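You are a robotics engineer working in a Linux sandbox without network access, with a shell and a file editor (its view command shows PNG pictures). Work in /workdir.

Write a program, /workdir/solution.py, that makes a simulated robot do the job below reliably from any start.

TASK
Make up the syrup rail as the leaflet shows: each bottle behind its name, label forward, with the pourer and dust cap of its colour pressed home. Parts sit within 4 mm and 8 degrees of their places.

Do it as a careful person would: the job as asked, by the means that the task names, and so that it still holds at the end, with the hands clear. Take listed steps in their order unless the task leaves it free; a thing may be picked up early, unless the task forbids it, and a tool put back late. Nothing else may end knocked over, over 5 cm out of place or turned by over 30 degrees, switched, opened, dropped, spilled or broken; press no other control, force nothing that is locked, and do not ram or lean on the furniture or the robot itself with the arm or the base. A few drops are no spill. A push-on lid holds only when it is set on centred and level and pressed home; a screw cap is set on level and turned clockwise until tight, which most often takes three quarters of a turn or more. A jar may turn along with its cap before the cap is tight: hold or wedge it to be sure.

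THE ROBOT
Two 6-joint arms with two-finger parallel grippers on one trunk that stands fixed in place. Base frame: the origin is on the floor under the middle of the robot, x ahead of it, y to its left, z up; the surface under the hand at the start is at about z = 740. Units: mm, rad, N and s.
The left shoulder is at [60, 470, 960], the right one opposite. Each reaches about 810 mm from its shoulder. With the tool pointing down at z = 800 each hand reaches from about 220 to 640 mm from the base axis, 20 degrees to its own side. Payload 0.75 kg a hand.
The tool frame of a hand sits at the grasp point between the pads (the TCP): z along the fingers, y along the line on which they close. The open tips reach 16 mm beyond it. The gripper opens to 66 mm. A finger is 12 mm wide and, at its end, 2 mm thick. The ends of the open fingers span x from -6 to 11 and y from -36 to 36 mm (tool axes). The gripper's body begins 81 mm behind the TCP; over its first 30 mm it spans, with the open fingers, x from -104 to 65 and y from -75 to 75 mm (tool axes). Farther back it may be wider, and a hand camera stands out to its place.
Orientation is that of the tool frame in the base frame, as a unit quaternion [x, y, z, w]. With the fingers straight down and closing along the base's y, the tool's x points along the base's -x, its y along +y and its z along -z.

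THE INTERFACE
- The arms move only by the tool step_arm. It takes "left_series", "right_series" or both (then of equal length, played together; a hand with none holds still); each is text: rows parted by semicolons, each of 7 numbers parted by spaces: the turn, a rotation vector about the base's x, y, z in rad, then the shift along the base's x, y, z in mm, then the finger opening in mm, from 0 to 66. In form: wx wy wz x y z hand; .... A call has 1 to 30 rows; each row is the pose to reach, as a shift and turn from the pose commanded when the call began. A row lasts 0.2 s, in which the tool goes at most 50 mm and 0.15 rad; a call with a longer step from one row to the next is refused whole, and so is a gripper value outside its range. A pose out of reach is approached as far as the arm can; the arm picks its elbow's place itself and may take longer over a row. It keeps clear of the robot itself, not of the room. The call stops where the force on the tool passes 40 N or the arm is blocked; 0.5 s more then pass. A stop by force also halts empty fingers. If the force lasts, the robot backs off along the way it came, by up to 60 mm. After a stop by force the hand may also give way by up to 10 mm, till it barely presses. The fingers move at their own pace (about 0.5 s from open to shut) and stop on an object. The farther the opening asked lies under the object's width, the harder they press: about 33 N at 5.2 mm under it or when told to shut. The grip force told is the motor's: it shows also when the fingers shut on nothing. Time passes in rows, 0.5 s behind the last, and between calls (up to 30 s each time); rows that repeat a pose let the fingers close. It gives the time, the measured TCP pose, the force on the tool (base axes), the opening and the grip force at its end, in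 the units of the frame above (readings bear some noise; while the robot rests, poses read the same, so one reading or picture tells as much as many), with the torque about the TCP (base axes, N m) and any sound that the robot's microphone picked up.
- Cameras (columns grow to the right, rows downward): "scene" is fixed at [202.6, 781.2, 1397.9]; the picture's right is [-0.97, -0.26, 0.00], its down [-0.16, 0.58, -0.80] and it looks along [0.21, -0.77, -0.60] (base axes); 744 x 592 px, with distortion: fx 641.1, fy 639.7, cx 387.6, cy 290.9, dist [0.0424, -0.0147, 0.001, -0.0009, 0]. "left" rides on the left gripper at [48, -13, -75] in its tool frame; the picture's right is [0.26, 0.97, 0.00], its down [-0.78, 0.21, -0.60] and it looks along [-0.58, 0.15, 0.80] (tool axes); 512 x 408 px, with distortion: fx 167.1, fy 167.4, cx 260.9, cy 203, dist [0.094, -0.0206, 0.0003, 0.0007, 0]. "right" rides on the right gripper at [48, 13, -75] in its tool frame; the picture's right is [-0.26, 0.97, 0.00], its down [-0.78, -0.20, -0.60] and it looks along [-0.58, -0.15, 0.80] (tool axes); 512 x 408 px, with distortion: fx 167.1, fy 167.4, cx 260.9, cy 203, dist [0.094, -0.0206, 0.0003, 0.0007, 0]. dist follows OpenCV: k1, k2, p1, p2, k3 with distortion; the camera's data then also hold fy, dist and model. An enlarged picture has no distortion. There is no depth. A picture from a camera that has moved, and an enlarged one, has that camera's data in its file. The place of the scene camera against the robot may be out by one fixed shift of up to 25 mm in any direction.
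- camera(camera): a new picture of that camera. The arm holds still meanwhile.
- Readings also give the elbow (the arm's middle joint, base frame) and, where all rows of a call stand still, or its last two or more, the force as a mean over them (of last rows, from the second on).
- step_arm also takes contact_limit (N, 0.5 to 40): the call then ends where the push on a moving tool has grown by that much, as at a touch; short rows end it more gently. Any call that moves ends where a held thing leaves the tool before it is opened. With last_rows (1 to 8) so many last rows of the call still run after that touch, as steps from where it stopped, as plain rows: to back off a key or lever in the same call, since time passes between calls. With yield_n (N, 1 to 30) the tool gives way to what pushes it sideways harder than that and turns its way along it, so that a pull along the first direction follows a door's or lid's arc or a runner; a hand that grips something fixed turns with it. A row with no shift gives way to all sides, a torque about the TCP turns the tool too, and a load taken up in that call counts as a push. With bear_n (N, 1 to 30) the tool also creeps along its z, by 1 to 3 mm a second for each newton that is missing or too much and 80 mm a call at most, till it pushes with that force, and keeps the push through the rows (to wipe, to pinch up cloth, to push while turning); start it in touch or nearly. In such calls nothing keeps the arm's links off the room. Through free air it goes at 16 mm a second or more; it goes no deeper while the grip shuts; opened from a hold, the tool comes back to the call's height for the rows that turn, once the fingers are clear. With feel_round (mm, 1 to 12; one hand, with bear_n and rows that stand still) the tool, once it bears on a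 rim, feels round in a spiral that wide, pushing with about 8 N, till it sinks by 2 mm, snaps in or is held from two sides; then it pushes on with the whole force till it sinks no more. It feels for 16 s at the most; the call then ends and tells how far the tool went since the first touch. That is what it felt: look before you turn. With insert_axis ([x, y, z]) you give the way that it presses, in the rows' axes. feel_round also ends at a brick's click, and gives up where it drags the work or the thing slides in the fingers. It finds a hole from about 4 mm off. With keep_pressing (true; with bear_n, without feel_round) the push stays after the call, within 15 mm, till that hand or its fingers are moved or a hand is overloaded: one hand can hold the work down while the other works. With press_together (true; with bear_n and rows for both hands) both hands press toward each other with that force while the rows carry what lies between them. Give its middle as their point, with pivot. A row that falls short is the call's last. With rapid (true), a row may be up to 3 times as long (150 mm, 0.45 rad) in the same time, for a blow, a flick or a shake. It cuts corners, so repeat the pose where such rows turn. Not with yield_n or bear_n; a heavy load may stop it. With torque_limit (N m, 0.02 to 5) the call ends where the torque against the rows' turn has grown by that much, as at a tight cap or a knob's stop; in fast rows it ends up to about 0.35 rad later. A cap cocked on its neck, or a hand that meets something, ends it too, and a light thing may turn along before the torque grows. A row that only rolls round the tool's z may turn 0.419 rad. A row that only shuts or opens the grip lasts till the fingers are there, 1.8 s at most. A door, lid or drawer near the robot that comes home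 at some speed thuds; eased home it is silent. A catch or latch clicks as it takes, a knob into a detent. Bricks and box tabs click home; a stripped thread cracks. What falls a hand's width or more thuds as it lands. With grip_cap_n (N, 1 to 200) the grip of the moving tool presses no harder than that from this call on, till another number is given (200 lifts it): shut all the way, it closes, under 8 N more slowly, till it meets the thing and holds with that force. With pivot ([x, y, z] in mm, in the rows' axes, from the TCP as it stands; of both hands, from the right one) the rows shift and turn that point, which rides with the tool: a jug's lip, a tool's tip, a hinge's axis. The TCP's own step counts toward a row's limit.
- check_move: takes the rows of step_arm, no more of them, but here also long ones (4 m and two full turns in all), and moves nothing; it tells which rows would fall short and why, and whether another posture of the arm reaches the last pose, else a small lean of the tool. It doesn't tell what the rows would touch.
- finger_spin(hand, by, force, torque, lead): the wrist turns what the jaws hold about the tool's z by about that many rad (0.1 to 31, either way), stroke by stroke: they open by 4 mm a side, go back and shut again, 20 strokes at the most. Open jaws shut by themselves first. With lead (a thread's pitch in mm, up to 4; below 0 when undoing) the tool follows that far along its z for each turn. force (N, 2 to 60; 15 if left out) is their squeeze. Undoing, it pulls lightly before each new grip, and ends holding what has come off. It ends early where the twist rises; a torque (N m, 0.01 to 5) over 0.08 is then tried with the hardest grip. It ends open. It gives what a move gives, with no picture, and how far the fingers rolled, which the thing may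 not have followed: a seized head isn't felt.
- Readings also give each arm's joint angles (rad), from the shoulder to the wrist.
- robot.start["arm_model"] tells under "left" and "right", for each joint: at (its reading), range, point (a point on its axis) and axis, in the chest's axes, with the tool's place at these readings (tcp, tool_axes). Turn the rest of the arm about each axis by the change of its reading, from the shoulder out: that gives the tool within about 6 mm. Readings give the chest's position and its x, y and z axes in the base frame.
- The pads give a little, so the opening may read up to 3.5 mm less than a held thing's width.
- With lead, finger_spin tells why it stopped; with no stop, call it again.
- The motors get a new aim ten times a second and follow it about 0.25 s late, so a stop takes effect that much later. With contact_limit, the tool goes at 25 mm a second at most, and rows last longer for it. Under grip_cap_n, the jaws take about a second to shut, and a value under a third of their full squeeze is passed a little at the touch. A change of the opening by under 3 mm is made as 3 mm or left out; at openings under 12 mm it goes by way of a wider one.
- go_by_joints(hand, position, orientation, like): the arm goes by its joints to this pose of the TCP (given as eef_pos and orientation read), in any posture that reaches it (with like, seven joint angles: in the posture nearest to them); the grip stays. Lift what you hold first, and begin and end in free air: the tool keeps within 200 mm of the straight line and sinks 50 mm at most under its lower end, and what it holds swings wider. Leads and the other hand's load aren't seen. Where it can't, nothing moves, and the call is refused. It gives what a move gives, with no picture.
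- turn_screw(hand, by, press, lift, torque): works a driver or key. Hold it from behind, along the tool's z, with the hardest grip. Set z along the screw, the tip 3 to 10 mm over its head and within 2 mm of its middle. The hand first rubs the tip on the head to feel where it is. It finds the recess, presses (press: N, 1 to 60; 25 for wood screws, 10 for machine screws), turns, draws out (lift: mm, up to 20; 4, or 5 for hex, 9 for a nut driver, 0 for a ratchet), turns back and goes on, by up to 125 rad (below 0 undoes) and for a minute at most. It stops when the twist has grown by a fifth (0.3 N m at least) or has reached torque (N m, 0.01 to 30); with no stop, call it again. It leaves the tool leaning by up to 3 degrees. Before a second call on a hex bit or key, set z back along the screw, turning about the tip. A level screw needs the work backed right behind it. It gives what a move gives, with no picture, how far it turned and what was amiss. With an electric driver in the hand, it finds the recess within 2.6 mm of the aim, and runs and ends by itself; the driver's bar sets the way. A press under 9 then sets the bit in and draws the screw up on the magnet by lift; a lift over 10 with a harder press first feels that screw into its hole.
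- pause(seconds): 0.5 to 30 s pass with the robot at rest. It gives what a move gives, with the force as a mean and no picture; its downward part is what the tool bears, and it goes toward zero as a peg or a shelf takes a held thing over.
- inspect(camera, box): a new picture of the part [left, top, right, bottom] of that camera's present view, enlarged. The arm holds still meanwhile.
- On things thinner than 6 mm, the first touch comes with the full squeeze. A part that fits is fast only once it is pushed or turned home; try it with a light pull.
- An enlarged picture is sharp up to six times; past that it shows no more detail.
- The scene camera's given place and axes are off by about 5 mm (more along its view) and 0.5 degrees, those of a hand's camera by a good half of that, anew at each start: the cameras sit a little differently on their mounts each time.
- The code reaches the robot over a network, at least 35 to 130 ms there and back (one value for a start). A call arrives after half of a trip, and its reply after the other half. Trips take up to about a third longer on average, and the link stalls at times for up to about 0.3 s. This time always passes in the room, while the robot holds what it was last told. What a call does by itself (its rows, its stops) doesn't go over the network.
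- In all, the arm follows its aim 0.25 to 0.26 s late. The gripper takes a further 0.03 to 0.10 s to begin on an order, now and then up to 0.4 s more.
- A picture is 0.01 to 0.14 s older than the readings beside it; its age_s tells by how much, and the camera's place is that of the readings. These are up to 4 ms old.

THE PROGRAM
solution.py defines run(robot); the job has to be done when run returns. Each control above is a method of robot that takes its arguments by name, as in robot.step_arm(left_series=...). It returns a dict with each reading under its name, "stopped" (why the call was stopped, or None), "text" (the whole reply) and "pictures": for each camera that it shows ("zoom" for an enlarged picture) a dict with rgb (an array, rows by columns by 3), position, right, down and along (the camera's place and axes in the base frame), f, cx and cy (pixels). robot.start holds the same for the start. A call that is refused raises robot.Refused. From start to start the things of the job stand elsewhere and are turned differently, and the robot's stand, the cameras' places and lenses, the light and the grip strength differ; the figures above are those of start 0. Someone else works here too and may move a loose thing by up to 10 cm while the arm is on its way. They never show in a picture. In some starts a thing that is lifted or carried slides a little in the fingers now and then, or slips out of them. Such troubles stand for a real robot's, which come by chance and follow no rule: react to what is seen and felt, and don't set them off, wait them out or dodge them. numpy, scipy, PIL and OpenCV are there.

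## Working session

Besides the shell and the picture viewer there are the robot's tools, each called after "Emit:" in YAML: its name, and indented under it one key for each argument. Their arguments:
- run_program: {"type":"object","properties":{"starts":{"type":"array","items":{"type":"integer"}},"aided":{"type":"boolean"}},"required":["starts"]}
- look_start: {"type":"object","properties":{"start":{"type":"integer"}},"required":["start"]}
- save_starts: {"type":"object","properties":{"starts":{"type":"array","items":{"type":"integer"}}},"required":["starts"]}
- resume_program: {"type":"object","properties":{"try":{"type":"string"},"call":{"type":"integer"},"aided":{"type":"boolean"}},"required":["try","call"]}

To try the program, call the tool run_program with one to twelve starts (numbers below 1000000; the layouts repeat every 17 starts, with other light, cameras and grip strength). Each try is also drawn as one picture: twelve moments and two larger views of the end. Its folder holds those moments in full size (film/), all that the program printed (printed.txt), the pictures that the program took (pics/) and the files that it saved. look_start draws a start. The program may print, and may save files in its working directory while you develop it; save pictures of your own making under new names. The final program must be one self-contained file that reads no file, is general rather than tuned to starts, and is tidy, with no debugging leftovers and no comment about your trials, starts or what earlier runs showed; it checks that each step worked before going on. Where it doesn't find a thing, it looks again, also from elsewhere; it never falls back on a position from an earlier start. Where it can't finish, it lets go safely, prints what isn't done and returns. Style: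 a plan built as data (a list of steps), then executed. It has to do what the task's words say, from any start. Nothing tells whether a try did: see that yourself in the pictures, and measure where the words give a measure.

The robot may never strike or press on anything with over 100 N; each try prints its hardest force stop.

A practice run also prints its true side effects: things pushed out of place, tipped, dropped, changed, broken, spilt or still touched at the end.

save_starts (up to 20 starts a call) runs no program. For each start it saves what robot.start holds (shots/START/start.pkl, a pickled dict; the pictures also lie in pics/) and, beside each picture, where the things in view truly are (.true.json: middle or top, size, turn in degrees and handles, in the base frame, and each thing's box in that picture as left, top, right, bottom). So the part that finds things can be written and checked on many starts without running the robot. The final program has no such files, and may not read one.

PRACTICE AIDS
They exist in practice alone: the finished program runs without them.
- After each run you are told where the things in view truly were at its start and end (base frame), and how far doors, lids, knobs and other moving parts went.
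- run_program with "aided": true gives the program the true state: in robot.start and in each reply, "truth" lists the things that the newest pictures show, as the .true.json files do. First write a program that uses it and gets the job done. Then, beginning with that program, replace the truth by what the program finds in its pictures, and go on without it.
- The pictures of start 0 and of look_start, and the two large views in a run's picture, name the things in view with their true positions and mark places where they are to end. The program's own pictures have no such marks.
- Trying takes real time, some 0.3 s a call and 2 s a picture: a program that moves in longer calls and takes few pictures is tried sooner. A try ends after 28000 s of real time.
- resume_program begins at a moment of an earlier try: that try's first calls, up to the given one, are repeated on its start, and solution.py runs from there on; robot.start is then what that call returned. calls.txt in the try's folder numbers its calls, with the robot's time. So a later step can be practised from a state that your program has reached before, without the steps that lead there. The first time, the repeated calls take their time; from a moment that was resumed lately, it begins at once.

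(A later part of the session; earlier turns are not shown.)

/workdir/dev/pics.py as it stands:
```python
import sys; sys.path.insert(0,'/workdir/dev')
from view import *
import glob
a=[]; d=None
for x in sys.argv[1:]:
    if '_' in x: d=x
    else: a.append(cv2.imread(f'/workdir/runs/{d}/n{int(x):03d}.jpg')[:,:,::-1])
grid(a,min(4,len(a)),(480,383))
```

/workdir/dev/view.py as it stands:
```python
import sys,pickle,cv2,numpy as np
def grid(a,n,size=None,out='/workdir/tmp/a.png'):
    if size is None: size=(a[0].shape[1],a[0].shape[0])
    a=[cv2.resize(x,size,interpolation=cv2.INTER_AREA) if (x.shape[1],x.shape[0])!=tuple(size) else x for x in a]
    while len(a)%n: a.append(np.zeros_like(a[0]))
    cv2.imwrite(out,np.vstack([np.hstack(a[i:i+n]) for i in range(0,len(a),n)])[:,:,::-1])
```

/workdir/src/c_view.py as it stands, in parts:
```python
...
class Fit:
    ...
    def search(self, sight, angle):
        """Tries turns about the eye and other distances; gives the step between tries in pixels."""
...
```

Emit:
run_program:
  starts: [21,22,26,27,28,31,37,38]
  aided: true

```text
start 21: the program ran to its end; ended at 1239 s after 649 calls; force stops 0; side effects: rail berry pourer on the floor; picture: runs/028_start21/film.png
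truly, at the start (base frame, mm): bottle rail middle [504.0, -25.0, 756.0], turned -104.0 degrees; mint bottle middle [469.0, -435.0, 810.0], turned -133.0 degrees; honey bottle middle [679.0, 207.0, 810.0], turned -129.0 degrees; berry bottle middle [525.0, -338.0, 810.0], turned -104.0 degrees; violet bottle middle [618.0, 321.0, 810.0], turned -53.0 degrees; orgeat bottle middle [458.0, 254.0, 810.0], turned 122.0 degrees; green pourer middle [373.0, -270.0, 779.0], turned -93.0 degrees; green dust cap middle [327.0, 123.0, 756.0], turned -66.0 degrees; yellow pourer middle [380.0, -120.0, 779.0], turned -93.0 degrees; yellow dust cap middle [395.0, 260.0, 756.0], turned -119.0 degrees; red pourer middle [370.0, -320.0, 779.0], turned -93.0 degrees; red dust cap middle [380.0, 20.0, 748.0], turned -115.0 degrees; purple pourer middle [378.0, -170.0, 779.0], turned -93.0 degrees; purple dust cap middle [392.0, 181.0, 756.0], turned -84.0 degrees; blue pourer middle [375.0, -220.0, 779.0], turned -93.0 degrees; blue dust cap middle [387.0, 113.0, 756.0], turned -108.0 degrees
truly, at the end (base frame, mm): bottle rail middle [505.0, -25.0, 756.0], turned -104.0 degrees; mint bottle middle [541.0, 118.0, 820.0], turned -104.0 degrees; honey bottle middle [523.0, 46.0, 820.0], turned -105.0 degrees; berry bottle middle [504.0, -24.0, 820.0], turned -105.0 degrees; violet bottle middle [487.0, -97.0, 820.0], turned -104.0 degrees; orgeat bottle middle [469.0, -168.0, 820.0], turned -104.0 degrees; green pourer middle [541.0, 118.0, 904.0], turned 2.0 degrees; yellow pourer middle [523.0, 46.0, 904.0], turned 3.0 degrees; purple pourer middle [487.0, -97.0, 904.0], turned -106.0 degrees; blue pourer middle [469.0, -168.0, 904.0], turned -136.0 degrees; rubber seal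 middle [405.0, 765.0, 755.0], turned -90.0 degrees; pourer block middle [372.0, -221.0, 749.0], turned -93.0 degrees
Done: find the rail and measure the arms
Done: stand each bottle behind its name
Trouble: dropped.
Trouble: this is not where it was: pourer block.
Giving up: a pourer could not be found, reached or seated.
Not done: press the pourers into the bottles; press the dust caps onto the pourers; look the rail over
Not in place: green dust cap, yellow dust cap, red pourer, red dust cap, purple dust cap, blue dust cap

start 22: the program ran to its end; ended at 1200 s after 681 calls; force stops 0; side effects: none; picture: runs/028_start22/film.png
truly, at the start (base frame, mm): bottle rail middle [486.0, 63.0, 756.0], turned -93.0 degrees; mint bottle middle [476.0, -306.0, 810.0], turned 14.0 degrees; honey bottle middle [588.0, 360.0, 810.0], turned -153.0 degrees; berry bottle middle [653.0, -214.0, 810.0], turned -146.0 degrees; violet bottle middle [396.0, 436.0, 810.0], turned -63.0 degrees; orgeat bottle middle [509.0, 308.0, 810.0], turned -96.0 degrees; green pourer middle [377.0, -76.0, 779.0], turned -90.0 degrees; green dust cap middle [411.0, 342.0, 748.0], turned -172.0 degrees; yellow pourer middle [378.0, 74.0, 779.0], turned -90.0 degrees; yellow dust cap middle [477.0, 394.0, 748.0], turned 28.0 degrees; red pourer middle [377.0, -126.0, 779.0], turned -90.0 degrees; red dust cap middle [348.0, 150.0, 756.0], turned -91.0 degrees; purple pourer middle [378.0, 24.0, 779.0], turned -90.0 degrees; purple dust cap middle [339.0, 288.0, 756.0], turned -118.0 degrees; blue pourer middle [378.0, -26.0, 779.0], turned -90.0 degrees; blue dust cap middle [406.0, 248.0, 748.0], turned -58.0 degrees
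truly, at the end (base frame, mm): bottle rail middle [486.0, 63.0, 756.0], turned -93.0 degrees; mint bottle middle [495.0, 210.0, 820.0], turned -93.0 degrees; honey bottle middle [491.0, 136.0, 820.0], turned -93.0 degrees; berry bottle middle [487.0, 62.0, 820.0], turned -94.0 degrees; violet bottle middle [483.0, -11.0, 820.0], turned -94.0 degrees; orgeat bottle middle [478.0, -86.0, 820.0], turned -93.0 degrees; red pourer middle [487.0, 62.0, 904.0], turned -30.0 degrees; red dust cap middle [487.0, 62.0, 926.0], turned -95.0 degrees; purple dust cap middle [483.0, -11.0, 926.0], turned -30.0 degrees; blue pourer middle [478.0, -86.0, 904.0], turned -125.0 degrees; blue dust cap middle [478.0, -86.0, 926.0], turned 131.0 degrees; ring arm middle [381.0, -770.0, 753.0], turned -170.0 degrees
Done: find the rail and measure the arms
Done: stand each bottle behind its name
Trouble: dropped.
Done: press the pourers into the bottles
Trouble: dropped.
Trouble: no way was found to take the blue dust cap.
Done: press the dust caps onto the pourers
Done: look the rail over
Done: take the hands clear

start 26: the program ran to its end; ended at 1583 s after 872 calls; force stops 1, the hardest at 40 N; side effects: none; picture: runs/028_start26/film.png
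truly, at the start (base frame, mm): bottle rail middle [591.0, -103.0, 756.0], turned -94.0 degrees; mint bottle middle [579.0, -443.0, 810.0], turned 143.0 degrees; honey bottle middle [582.0, 164.0, 810.0], turned -38.0 degrees; berry bottle middle [656.0, -352.0, 810.0], turned -130.0 degrees; violet bottle middle [569.0, 256.0, 810.0], turned 77.0 degrees; orgeat bottle middle [494.0, 80.0, 810.0], turned 171.0 degrees; green pourer middle [445.0, -261.0, 779.0], turned -108.0 degrees; green dust cap middle [459.0, 1.0, 748.0], turned -59.0 degrees; yellow pourer middle [491.0, -118.0, 779.0], turned -108.0 degrees; yellow dust cap middle [457.0, 265.0, 756.0], turned -74.0 degrees; red pourer middle [429.0, -308.0, 779.0], turned -108.0 degrees; red dust cap middle [405.0, -48.0, 748.0], turned -174.0 degrees; purple pourer middle [475.0, -166.0, 779.0], turned -108.0 degrees; purple dust cap middle [401.0, 190.0, 756.0], turned -102.0 degrees; blue pourer middle [460.0, -213.0, 779.0], turned -108.0 degrees; blue dust cap middle [451.0, -46.0, 756.0], turned -79.0 degrees
truly, at the end (base frame, mm): bottle rail middle [591.0, -103.0, 756.0], turned -94.0 degrees; mint bottle middle [599.0, 45.0, 820.0], turned -93.0 degrees; honey bottle middle [596.0, -29.0, 820.0], turned -94.0 degrees; berry bottle middle [591.0, -102.0, 820.0], turned -93.0 degrees; violet bottle middle [586.0, -177.0, 820.0], turned -95.0 degrees; orgeat bottle middle [582.0, -250.0, 820.0], turned -93.0 degrees; green pourer middle [599.0, 45.0, 904.0], turned -18.0 degrees; green dust cap middle [599.0, 45.0, 926.0], turned -170.0 degrees; yellow pourer middle [596.0, -29.0, 904.0], turned -79.0 degrees; yellow dust cap middle [596.0, -29.0, 926.0], turned -2.0 degrees; red pourer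 middle [591.0, -102.0, 904.0], turned 153.0 degrees; red dust cap middle [591.0, -102.0, 926.0], turned -85.0 degrees; purple pourer middle [586.0, -177.0, 904.0], turned -154.0 degrees; purple dust cap middle [586.0, -177.0, 926.0], turned -136.0 degrees; blue pourer middle [582.0, -250.0, 904.0], turned -138.0 degrees; blue dust cap middle [582.0, -250.0, 926.0], turned 94.0 degrees
Done: find the rail and measure the arms
Done: stand each bottle behind its name
Trouble: dropped.
Done: press the pourers into the bottles
Trouble: dropped.
Trouble: the red dust cap is not where it was.
Done: press the dust caps onto the pourers
Done: look the rail over
Done: take the hands clear

start 27: the program ran to its end; ended at 1292 s after 732 calls; force stops 1, the hardest at 40 N; side effects: none; picture: runs/028_start27/film.png
truly, at the start (base frame, mm): bottle rail middle [470.0, -75.0, 756.0], turned -105.0 degrees; mint bottle middle [399.0, -478.0, 810.0], turned -61.0 degrees; honey bottle middle [544.0, 194.0, 810.0], turned 76.0 degrees; berry bottle middle [516.0, -370.0, 810.0], turned 97.0 degrees; violet bottle middle [390.0, 274.0, 810.0], turned -35.0 degrees; orgeat bottle middle [410.0, 181.0, 810.0], turned -87.0 degrees; green pourer middle [330.0, -339.0, 779.0], turned -83.0 degrees; green dust cap middle [275.0, 103.0, 756.0], turned -64.0 degrees; yellow pourer middle [317.0, -103.0, 753.0], turned 149.0 degrees; yellow dust cap middle [344.0, 110.0, 756.0], turned -85.0 degrees; red pourer middle [336.0, -388.0, 779.0], turned -83.0 degrees; red dust cap middle [273.0, -29.0, 756.0], turned -65.0 degrees; purple pourer middle [318.0, -240.0, 779.0], turned -83.0 degrees; purple dust cap middle [271.0, 167.0, 756.0], turned -99.0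 degrees; blue pourer middle [324.0, -289.0, 779.0], turned -83.0 degrees; blue dust cap middle [322.0, -33.0, 756.0], turned -88.0 degrees
truly, at the end (base frame, mm): bottle rail middle [471.0, -75.0, 756.0], turned -105.0 degrees; mint bottle middle [509.0, 69.0, 820.0], turned -103.0 degrees; honey bottle middle [490.0, -3.0, 820.0], turned -103.0 degrees; berry bottle middle [471.0, -75.0, 820.0], turned -105.0 degrees; violet bottle middle [452.0, -147.0, 820.0], turned -104.0 degrees; orgeat bottle middle [433.0, -218.0, 820.0], turned -106.0 degrees; green pourer middle [509.0, 69.0, 904.0], turned 33.0 degrees; green dust cap middle [509.0, 69.0, 926.0], turned -3.0 degrees; yellow pourer middle [490.0, -3.0, 904.0], turned -179.0 degrees; yellow dust cap middle [490.0, -3.0, 926.0], turned -99.0 degrees; red pourer middle [471.0, -75.0, 904.0], turned -19.0 degrees; red dust cap middle [471.0, -75.0, 926.0], turned -6.0 degrees; purple pourer middle [452.0, -147.0, 904.0], turned -107.0 degrees; purple dust cap middle [452.0, -147.0, 926.0], turned -132.0 degrees; blue pourer middle [433.0, -218.0, 904.0], turned -120.0 degrees; blue dust cap middle [433.0, -218.0, 926.0], turned -89.0 degrees
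Done: find the rail and measure the arms
Done: stand each bottle behind its name
Trouble: dropped.
Done: press the pourers into the bottles
Trouble: dropped.
Done: press the dust caps onto the pourers
Done: look the rail over
Done: take the hands clear

start 28: the program ran to its end; ended at 1337 s after 794 calls; force stops 0; side effects: none; picture: runs/028_start28/film.png
truly, at the start (base frame, mm): bottle rail middle [479.0, -95.0, 756.0], turned -95.0 degrees; mint bottle middle [475.0, -383.0, 810.0], turned 49.0 degrees; honey bottle middle [602.0, 166.0, 810.0], turned -97.0 degrees; berry bottle middle [596.0, -293.0, 810.0], turned -107.0 degrees; violet bottle middle [499.0, 282.0, 810.0], turned -86.0 degrees; orgeat bottle middle [484.0, 183.0, 810.0], turned -105.0 degrees; green pourer middle [373.0, -287.0, 779.0], turned -90.0 degrees; green dust cap middle [334.0, 116.0, 748.0], turned 82.0 degrees; yellow pourer middle [373.0, -137.0, 779.0], turned -90.0 degrees; yellow dust cap middle [374.0, 110.0, 756.0], turned -108.0 degrees; red pourer middle [373.0, -337.0, 779.0], turned -90.0 degrees; red dust cap middle [385.0, -37.0, 748.0], turned 61.0 degrees; purple pourer middle [373.0, -187.0, 779.0], turned -90.0 degrees; purple dust cap middle [380.0, 178.0, 756.0], turned -93.0 degrees; blue pourer middle [373.0, -237.0, 779.0], turned -90.0 degrees; blue dust cap middle [336.0, -57.0, 756.0], turned -79.0 degrees
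truly, at the end (base frame, mm): bottle rail middle [479.0, -95.0, 756.0], turned -95.0 degrees; mint bottle middle [491.0, 53.0, 820.0], turned -97.0 degrees; honey bottle middle [485.0, -21.0, 820.0], turned -93.0 degrees; berry bottle middle [478.0, -95.0, 820.0], turned -95.0 degrees; violet bottle middle [473.0, -169.0, 820.0], turned -94.0 degrees; orgeat bottle middle [466.0, -242.0, 820.0], turned -95.0 degrees; green pourer middle [491.0, 53.0, 904.0], turned -20.0 degrees; green dust cap middle [491.0, 53.0, 926.0], turned 81.0 degrees; yellow pourer middle [485.0, -21.0, 904.0], turned 45.0 degrees; yellow dust cap middle [485.0, -21.0, 926.0], turned -35.0 degrees; red pourer middle [478.0, -95.0, 904.0], turned -124.0 degrees; red dust cap middle [478.0, -95.0, 926.0], turned 160.0 degrees; purple dust cap middle [473.0, -169.0, 926.0], turned -128.0 degrees; blue pourer middle [466.0, -242.0, 904.0], turned -139.0 degrees; blue dust cap middle [466.0, -242.0, 926.0], turned -112.0 degrees; rubber seal middle [405.0, 715.0, 755.0], turned -90.0 degrees
Done: find the rail and measure the arms
Done: stand each bottle behind its name
Trouble: dropped.
Done: press the pourers into the bottles
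Trouble: dropped.
Done: press the dust caps onto the pourers
Done: look the rail over
Done: take the hands clear

start 31: the program ran to its end; ended at 1332 s after 753 calls; force stops 0; side effects: none; picture: runs/028_start31/film.png
truly, at the start (base frame, mm): bottle rail middle [543.0, -104.0, 756.0], turned -87.0 degrees; mint bottle middle [448.0, -452.0, 810.0], turned -42.0 degrees; honey bottle middle [551.0, 155.0, 810.0], turned 58.0 degrees; berry bottle middle [629.0, -355.0, 810.0], turned -126.0 degrees; violet bottle middle [454.0, 314.0, 810.0], turned -60.0 degrees; orgeat bottle middle [429.0, 113.0, 810.0], turned 162.0 degrees; green pourer middle [424.0, -303.0, 779.0], turned -95.0 degrees; green dust cap middle [325.0, -27.0, 756.0], turned -88.0 degrees; yellow pourer middle [436.0, -154.0, 779.0], turned -95.0 degrees; yellow dust cap middle [446.0, 200.0, 756.0], turned -124.0 degrees; red pourer middle [420.0, -353.0, 779.0], turned -95.0 degrees; red dust cap middle [364.0, -84.0, 756.0], turned -107.0 degrees; purple pourer middle [432.0, -204.0, 779.0], turned -95.0 degrees; purple dust cap middle [424.0, 37.0, 748.0], turned 53.0 degrees; blue pourer middle [428.0, -253.0, 779.0], turned -95.0 degrees; blue dust cap middle [450.0, -58.0, 756.0], turned -80.0 degrees
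truly, at the end (base frame, mm): bottle rail middle [543.0, -104.0, 756.0], turned -87.0 degrees; mint bottle middle [536.0, 44.0, 820.0], turned -88.0 degrees; honey bottle middle [540.0, -29.0, 820.0], turned -89.0 degrees; berry bottle middle [543.0, -104.0, 820.0], turned -89.0 degrees; violet bottle middle [546.0, -177.0, 820.0], turned -86.0 degrees; orgeat bottle middle [550.0, -251.0, 820.0], turned -86.0 degrees; green pourer middle [536.0, 44.0, 904.0], turned 2.0 degrees; green dust cap middle [536.0, 44.0, 926.0], turned -41.0 degrees; yellow pourer middle [540.0, -29.0, 904.0], turned 3.0 degrees; yellow dust cap middle [540.0, -29.0, 926.0], turned -46.0 degrees; red pourer middle [543.0, -104.0, 904.0], turned 19.0 degrees; red dust cap middle [543.0, -104.0, 926.0], turned 131.0 degrees; purple pourer middle [546.0, -177.0, 904.0], turned -132.0 degrees; purple dust cap middle [546.0, -177.0, 926.0], turned 131.0 degrees; blue pourer middle [550.0, -251.0, 904.0], turned -110.0 degrees; blue dust cap middle [550.0, -251.0, 926.0], turned -91.0 degrees
Done: find the rail and measure the arms
Done: stand each bottle behind its name
Trouble: dropped.
Done: press the pourers into the bottles
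Trouble: dropped.
Done: press the dust caps onto the pourers
Done: look the rail over
Done: take the hands clear

start 37: the program ran to its end; ended at 1378 s after 724 calls; force stops 0; side effects: rail berry pourer on the floor; picture: runs/028_start37/film.png
truly, at the start (base frame, mm): bottle rail middle [549.0, 3.0, 756.0], turned -94.0 degrees; mint bottle middle [477.0, -353.0, 810.0], turned -68.0 degrees; honey bottle middle [598.0, 260.0, 810.0], turned -125.0 degrees; berry bottle middle [667.0, -220.0, 810.0], turned -165.0 degrees; violet bottle middle [602.0, 369.0, 810.0], turned -78.0 degrees; orgeat bottle middle [500.0, 307.0, 810.0], turned -103.0 degrees; green pourer middle [428.0, -206.0, 779.0], turned -88.0 degrees; green dust cap middle [463.0, 158.0, 756.0], turned -128.0 degrees; yellow pourer middle [421.0, -56.0, 779.0], turned -88.0 degrees; yellow dust cap middle [479.0, 247.0, 756.0], turned -113.0 degrees; red pourer middle [430.0, -256.0, 779.0], turned -88.0 degrees; red dust cap middle [400.0, 15.0, 748.0], turned -134.0 degrees; purple pourer middle [423.0, -106.0, 779.0], turned -88.0 degrees; purple dust cap middle [429.0, 262.0, 748.0], turned 114.0 degrees; blue pourer middle [426.0, -156.0, 779.0], turned -88.0 degrees; blue dust cap middle [369.0, 141.0, 756.0], turned -86.0 degrees
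truly, at the end (base frame, mm): bottle rail middle [549.0, 3.0, 756.0], turned -94.0 degrees; mint bottle middle [560.0, 150.0, 820.0], turned -93.0 degrees; honey bottle middle [555.0, 77.0, 820.0], turned -96.0 degrees; berry bottle middle [550.0, 3.0, 820.0], turned -93.0 degrees; violet bottle middle [545.0, -71.0, 820.0], turned -93.0 degrees; orgeat bottle middle [539.0, -145.0, 820.0], turned -93.0 degrees; green pourer middle [560.0, 150.0, 904.0], turned 58.0 degrees; green dust cap middle [463.0, 158.0, 756.0], turned -128.0 degrees; yellow pourer middle [555.0, 77.0, 904.0], turned -65.0 degrees; yellow dust cap middle [479.0, 247.0, 756.0], turned -113.0 degrees; red pourer middle [123.0, -324.0, 13.0], turned -90.0 degrees; red dust cap middle [400.0, 15.0, 748.0], turned -134.0 degrees; purple pourer middle [545.0, -71.0, 904.0], turned -155.0 degrees; purple dust cap middle [429.0, 262.0, 748.0], turned 114.0 degrees; blue pourer middle [539.0, -145.0, 904.0], turned -124.0 degrees; blue dust cap middle [369.0, 141.0, 756.0], turned -86.0 degrees
Done: find the rail and measure the arms
Trying another place, because the violet bottle does not go into its place.
Done: stand each bottle behind its name
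Trouble: dropped.
Giving up: a pourer could not be found, reached or seated.
Not done: press the pourers into the bottles; press the dust caps onto the pourers; look the rail over
Not in place: green dust cap, yellow dust cap, red pourer, red dust cap, purple dust cap, blue dust cap

start 38: the program ran to its end; ended at 1261 s after 656 calls; force stops 0; side effects: rail violet pourer on the floor; picture: runs/028_start38/film.png
truly, at the start (base frame, mm): bottle rail middle [504.0, -25.0, 756.0], turned -104.0 degrees; mint bottle middle [469.0, -435.0, 810.0], turned -133.0 degrees; honey bottle middle [679.0, 207.0, 810.0], turned -129.0 degrees; berry bottle middle [525.0, -338.0, 810.0], turned -104.0 degrees; violet bottle middle [618.0, 321.0, 810.0], turned -53.0 degrees; orgeat bottle middle [458.0, 254.0, 810.0], turned 122.0 degrees; green pourer middle [373.0, -270.0, 779.0], turned -93.0 degrees; green dust cap middle [327.0, 123.0, 756.0], turned -66.0 degrees; yellow pourer middle [380.0, -120.0, 779.0], turned -93.0 degrees; yellow dust cap middle [395.0, 260.0, 756.0], turned -119.0 degrees; red pourer middle [370.0, -320.0, 779.0], turned -93.0 degrees; red dust cap middle [380.0, 20.0, 748.0], turned -115.0 degrees; purple pourer middle [378.0, -170.0, 779.0], turned -93.0 degrees; purple dust cap middle [392.0, 181.0, 756.0], turned -84.0 degrees; blue pourer middle [375.0, -220.0, 779.0], turned -93.0 degrees; blue dust cap middle [387.0, 113.0, 756.0], turned -108.0 degrees
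truly, at the end (base frame, mm): bottle rail middle [505.0, -25.0, 756.0], turned -104.0 degrees; mint bottle middle [540.0, 118.0, 820.0], turned -102.0 degrees; honey bottle middle [523.0, 45.0, 820.0], turned -107.0 degrees; berry bottle middle [505.0, -25.0, 820.0], turned -104.0 degrees; violet bottle middle [486.0, -98.0, 820.0], turned -104.0 degrees; orgeat bottle middle [469.0, -168.0, 820.0], turned -105.0 degrees; green pourer middle [540.0, 118.0, 904.0], turned 138.0 degrees; green dust cap middle [327.0, 123.0, 756.0], turned -66.0 degrees; yellow pourer middle [523.0, 45.0, 904.0], turned -60.0 degrees; yellow dust cap middle [395.0, 260.0, 756.0], turned -119.0 degrees; red pourer middle [505.0, -25.0, 904.0], turned -164.0 degrees; red dust cap middle [380.0, 20.0, 748.0], turned -115.0 degrees; purple pourer middle [230.0, -602.0, 13.0], turned -7.0 degrees; purple dust cap middle [392.0, 181.0, 756.0], turned -84.0 degrees; blue pourer middle [469.0, -168.0, 904.0], turned -136.0 degrees; pourer block middle [373.0, -219.0, 749.0], turned -93.0 degrees
Done: find the rail and measure the arms
Done: stand each bottle behind its name
Trouble: dropped.
Giving up: a pourer could not be found, reached or seated.
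Not done: press the pourers into the bottles; press the dust caps onto the pourers; look the rail over
Not in place: green dust cap, yellow dust cap, red dust cap, purple pourer, purple dust cap, blue dust cap
```

```bash
cd /workdir; python3 dev/verdict.py 028; for s in 26 27; do echo == $s; dev/lg 028_start$s -B14 -A7 "REPLY stopped"; done; echo == 37;  dev/lg 028_start37 -B42 -A8 "TROUBLE the violetB" | grep -v label
```

```text
028_start21 yaw [0, -1, -1, 0, 0] BAD green dust cap:273 yellow dust cap:301 red pourer:962 snaps 4 legs 15 enterfail 1 slid 0 gone 1 trouble 2 [('1239', '1425')]
028_start22 yaw [0, 0, -1, -1, 0] ok snaps 10 legs 19 enterfail 2 slid 0 gone 0 trouble 3 [('1200', '1602')]
028_start26 yaw [1, 0, 1, -1, 1] ok snaps 10 legs 26 enterfail 6 slid 2 gone 0 trouble 3 [('1582', '1987')]
028_start27 yaw [2, 2, 0, 1, -1] ok snaps 10 legs 21 enterfail 1 slid 0 gone 0 trouble 2 [('1292', '1597')]
028_start28 yaw [-2, 2, 0, 1, 0] ok snaps 10 legs 21 enterfail 7 slid 1 gone 0 trouble 2 [('1337', '1739')]
028_start31 yaw [-1, -2, -2, 1, 1] ok snaps 10 legs 21 enterfail 4 slid 1 gone 0 trouble 2 [('1332', '1663')]
028_start37 yaw [1, -2, 1, 1, 1] BAD green dust cap:196 yellow dust cap:252 red pourer:1040 snaps 4 legs 15 enterfail 7 slid 0 gone 0 trouble 2 [('1378', '1723')]
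028_start38 yaw [2, -3, 0, 0, -1] BAD green dust cap:273 yellow dust cap:301 red dust cap:222 snaps 4 legs 14 enterfail 3 slid 1 gone 0 trouble 1 [('1261', '1480')]
== 26
1539 stands orgeatB 2.8 0.5 2.1 
1539 sits blueP 1.0 1.0 [-0. 0.1 -0.3] True #199
1539 sits blueC 1.0 0.96 [0.3 -0.1 0.4] True #200
1539 LEG greenP left 0.75 4.2 
1551 rest greenP 0.99 0.49 [-1.3 2.6 0.9] #201
1553 rest greenP 0.97 0.53 [0.1 0.4 -0.5] #202
1564 grip greenP left 0.75 25.2 [1.1 -0.8 1.6] 
1566 press 8 [0.3 -0. -0.4] [10.3 -9.1 17.1] 
1567 press 11 [0.3 0. -0.4] [-1.9 1.1 14.9] 
1568 press 14 [0.2 0.1 -0.4] [-3.7 3.7 17.2] 
1569 press 17 [0.1 0.3 -0.6] [7.6 -5.8 23.6] 
1570 press 20 [-0. 0.4 -0.6] [8.8 -8.3 26.1] 
1571 press 23 [0.1 0.4 -0.8] [15. -11.8 30.4] 
1573 press 26 [-0.1 0.6 -1.] [9.7 -7.4 32.] 
1574 REPLY stopped in row 3 (left hand): the force on the tool passed its limit at 40 N (the readings 
1574 press 29 [-0.4 0.8 -0.] [-8.2 7.9 0.2] 
1577 sits greenP 0.84 0.98 [-0.2 0.4 0.4] True #203
1582 END real 1987 cpu 177 
== 27
656 press 8 [-0.1 0.3 0.3] [5.1 3.7 16.1] snap 
660 sits blueP 0.82 0.85 [-0.9 0.7 4.2] True #79
660 LEG blueP right 0.5 4.1 
665 rest blueP 0.92 1.0 [0.4 0.6 -0.1] #80
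667 rest blueP 0.92 1.0 [-0.4 0.2 -0.3] #81
674 grip blueP right 0.5 25.5 [0.7 -0.7 0.4] 
675 press 8 [-0.7 0.4 -0.4] [6.9 4.7 15.5] 
676 press 11 [-0.8 0.5 -0.5] [4.8 5.6 17.8] 
677 press 14 [-0.8 0.4 -0.7] [5.8 6.5 22.2] 
678 press 17 [-0.9 0.4 -0.7] [2.7 2.7 21.8] 
679 press 20 [-0.8 0.4 -0.8] [7.8 5.4 29.9] 
681 press 23 [-0.9 0.4 -0.8] [6.4 4.7 30.2] 
682 press 26 [-1.1 0.5 -1.] [4.4 4.6 34.4] 
683 press 29 [-1.8 0.1 -1.4] [8.2 6.3 33.9] 
684 REPLY stopped in row 3 (right hand): the force on the tool passed its limit at 40 N (the reading 
684 press 32 [-2.3 -0.7 -2.] [-2.9 -2.3 0.4] 
688 sits blueP 0.92 0.97 [0.3 0.1 0.2] True #82
688 LEG redP right 0.25 4.7 
696 rest redP 0.88 1.0 [-1.4 -1.4 0.1] #83
698 rest redP 0.86 1.0 [-0.5 0.4 -0.2] #84
709 grip redP right 0.25 25.3 [0.6 -0.2 -0.1] 
718 DROP redP 0 
== 37
376 rest violetB 0.82 1.0 [-0.4 0.2 0.4] #39
376 LEG violetB right 0.5 4.4 
391 rest violetB 0.93 1.0 [0.3 -0. 0.4] #40
393 rest violetB 0.9 1.0 [-0.2 -0.8 -0.2] #41
400 grip violetB right 0.5 24.8 [-0.5 -0.6 -0.4] 
401 held violetB 0.93 0.81 [0.3 0.1 0.1] [-0. -0.1 -0.] #42
401 stop home [551. -77. 750.] 1.0 
401 vantage 1.0 [0. 0. 0.] 1.2 [32. -13. 0.] hover [np.float64(1.0)] 
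406 held violetB 0.85 0.81 [0.1 0. 0.4] [0.1 -0.1 -0.] #43
406 target rail 0.94 0.25 [1.8 2.4 -0.9] #44
406 held violetB 0.83 0.8 [0.1 -0. 0.5] [0. -0. -0.] #45
416 TRUE [2.2 2.8] arm [-1. -0.1] 
420 enter [2.5 1.9 1.6] [0. -0.9 13.3] 
424 held violetB 0.94 0.8 [0.1 -0. 0.5] [-0.1 0.1 0.] #46
424 target rail 1.0 0.34 [-0.3 -1.1 1.3] #47
427 held violetB 0.83 0.81 [0.2 0.1 0.3] [-0. 0.1 0.] #48
436 TRUE [-0.8 -1.2] arm [-1.6 -0.8] 
440 enter [2.6 3.1 -0.3] [1.8 2.7 10.5] 
442 held violetB 0.86 0.8 [0.3 0.1 0.2] [-0.4 0.4 -0.] #49
451 TRUE [-0.8 -2.2] arm [-0.2 0.7] 
455 enter [2.9 1.7 -0.5] [-2.2 -1.3 7.8] 
456 held violetB 0.85 0.81 [0.4 0.1 0.] [-0.4 0.6 -0.] #50
467 TRUE [2.2 1.8] arm [-0.1 0.5] 
470 enter [2.6 1.4 -0.4] [-6.7 -4.6 9.6] 
472 held violetB 0.87 0.81 [0.3 0.1 0.1] [0.3 -0.2 0.] #51
482 TRUE [4.2 -2.2] arm [0.9 0.2] 
486 enter [2.7 3. -0.6] [9.4 6.3 13.6] 
488 held violetB 0.85 0.81 [0.4 0.1 -0.1] [-0.4 0.5 -0.] #52
495 TRUE [-0.8 0.8] arm [0.4 -0.1] 
499 enter [2.5 1.1 -0.8] [-9.3 -7.5 5.4] 
500 TROUBLE the violetB does not go into its place 
502 held violetB 0.86 0.8 [0.6 0.1 -0.3] [-1.4 0.3 -0.] #53
502 stop rail [551. -77. 750.] 1.0 
502 vantage 0.7 [0. 0. 0.] 1.0 [-13. 32. 0.] hover [np.float64(0.7)] 
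505 held violetB 0.82 0.8 [0.5 0. -0.2] [-0. -0.1 0.] #54
505 target rail 0.98 0.3 [0.2 -0.1 0.4] #55
505 held violetB 0.83 0.8 [0.5 0. -0.2] [-0. 0. -0.] #56
```

```bash
cd /workdir; cat dev/enter.py; python3 dev/enter.py 028; dev/lg 028_start26 "sits greenP"; python3 dev/pics.py 028_start27 79 82 028_start26 $(dev/lg 028_start26 "sits greenP" | tail -2 | head -1 | sed 's/.*#//') 203
```

```text
import sys,glob,re,numpy as np
R={}
for d in sorted(glob.glob(f'/workdir/runs/{sys.argv[1]}_start*'),key=lambda d:int(d.split('start')[1])):
    k=0
    for l in open(d+'/log.txt'):
        w=l.split()
        if len(w)<2: continue
        if w[1]=='LEG': kind=w[3]; name=w[2]; pitch=w[-2]
        if w[1]=='stop': k=0
        if w[1]=='TRUE': v=[float(x) for x in re.findall(r'-?\d+\.?\d*',l)[1:]]; t=w[0]
        if w[1]=='enter':
            z=float(re.findall(r'-?\d+\.?\d*',l)[3]); 
            R.setdefault(kind,[]).append((d.split('start')[1],t,name,pitch,k,np.hypot(*v[:2]),np.hypot(*v[2:4]),z>-3.5,v[:2])); k+=1
for kind,r in R.items():
    f=[x for x in r if x[4]==0]
    print(kind,len(f),'first-try fails',sum(x[7] for x in f),'true off pct',np.percentile([x[5] for x in f],[50,90,100]).round(1),'arm',np.percentile([x[6] for x in f],[50,90,100]).round(1))
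    if len(sys.argv)>2: print('  ','; '.join(f"s{x[0]}@{x[1]} p{x[3]} k{x[4]} {x[5]:.1f}" for x in r if x[7]))
bottle 43 first-try fails 14 true off pct [1.4 3.1 5. ] arm [0.6 2.  3.2]
pourer 40 first-try fails 3 true off pct [  1.   2. 100.] arm [0.4 1.2 1.9]
dust 25 first-try fails 0 true off pct [1.  1.2 2.2] arm [0.4 1.1 1.6]
1072 sits greenP 0.85 0.67 [0.1 -0. 0.] True #135
1507 sits greenP 0.7 1.0 [-0.2 0.9 4.3] True #187
1577 sits greenP 0.84 0.98 [-0.2 0.4 0.4] True #203
```

View /workdir/tmp/a.png

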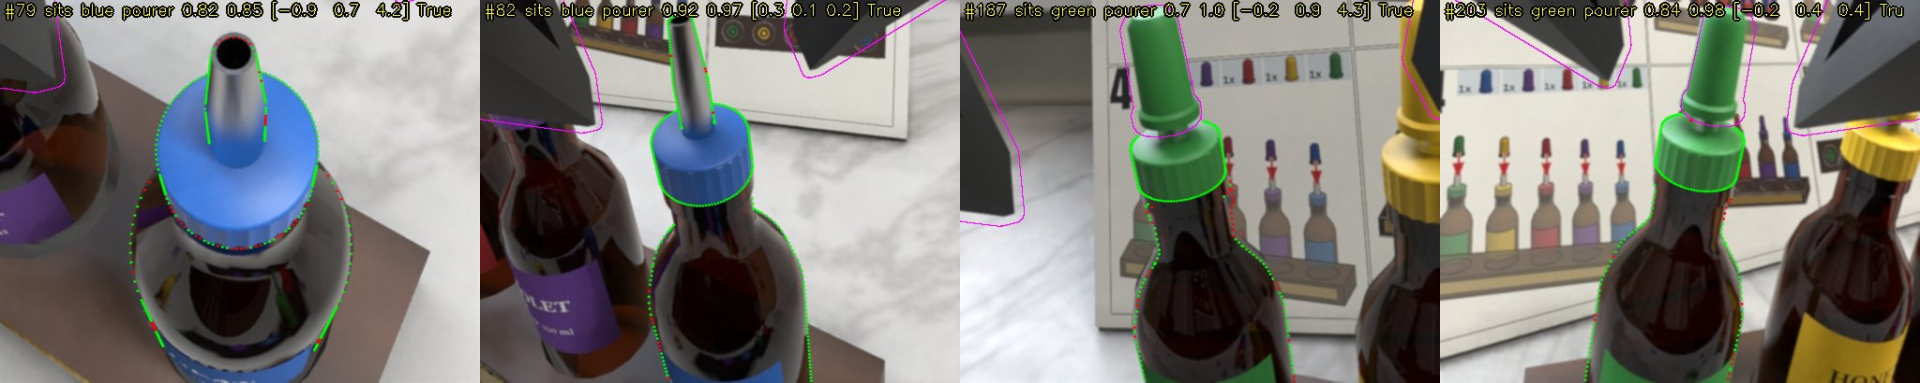

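```bash
cd /workdir; cat runs/02[4568]*/log.txt | grep -a " press .*snap" | awk '{print $3}' | sort -n | uniq -c | tr '\n' ';'; echo; python3 - <<'E'
import re,glob,numpy as np
for kind in('pourer','dust cap'):
    v=[(float(m[3]),float(m[1])) for f in glob.glob('/workdir/runs/028*/log.txt') for l in open(f) for m in [re.search(kind+r' (\S+) (\S+) \[ *\S+ +\S+ +(\S+) *\] True',l)] if m and ' sits ' in l]
    print(kind,len(v),np.percentile([a for a,b in v],[0,2,10,50,90,98,100]))
E
dev/lg 028_start21 -B3 -A6 " gone "; python3 dev/pics.py 028_start21 $(dev/lg 028_start21 " gone " | sed 's/.*#//') 028_start22 $(dev/lg 028_start22 -B1 " inf" | grep -o '#[0-9]*' | tr -d '#'); dev/lg 028_start22 -B8 -A12 " inf"
```

```text
     12 8;     46 11;     70 14;     71 17;     56 20;     23 23;      2 26;
pourer 64 [-0.7   -0.4   -0.3    0.1    0.94   3.628  4.3  ]
dust cap 50 [-1.1   -0.316 -0.01   0.3    0.41   0.934  2.6  ]
1086 target greenP 0.96 0.53 [0.2 -0.1 -0.2] #134
1091 TRUE [0. 0.] arm [-0.3 0.3] 
1093 enter [0. 0.3 -7.] [1.9 -0.4 -1.2] 
1096 down [0.2 0.2 1.6] [-2.2 -0.1 1.2] 
1097 press 8 [0.2 -0.1 1.1] [0.3 -0.4 11.2] 
1098 REPLY snap 
1098 press 11 [0.1 -0.4 0.2] [-11.3 1.6 14.9] snap 
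1103 sits greenC 0.75 0.82 [0.1 -0.7 0.2] True #135
1103 LEG blueC left 0.5 inf 
1103 TROUBLE no way was found to take the blueC 
1122 identify blueC 0.18 1 #136
1122 LEG blueC left 1.57 11.5 
1134 rest blueC 1.0 1.0 [0.6 -3.1 1.4] #137
1136 rest blueC 1.0 1.0 [-0.2 -0. 0.7] #138
1140 grip blueC left 1.57 13.8 [-0. 0.4 1.1] 
1141 held blueC 1.0 0.65 [2.4 0.1 12.5] [0.2 -0.3 0.] #139
1141 stop home [484. -83. 910.] 1.0 
1141 vantage 0.7 [-15. -37. -25.] 1.0 [-37. -15. -25.] hover [np.float64(3.9)] 
1147 held blueC 1.0 0.64 [2.5 0. 12.5] [0.1 -0.3 0.] #140
1147 target blueP 0.7 0.98 [-0.9 0.6 1.8] #141
1155 held blueC 1.0 0.65 [4.6 0. 12.5] [-0.1 0.2 -0.] #142
```

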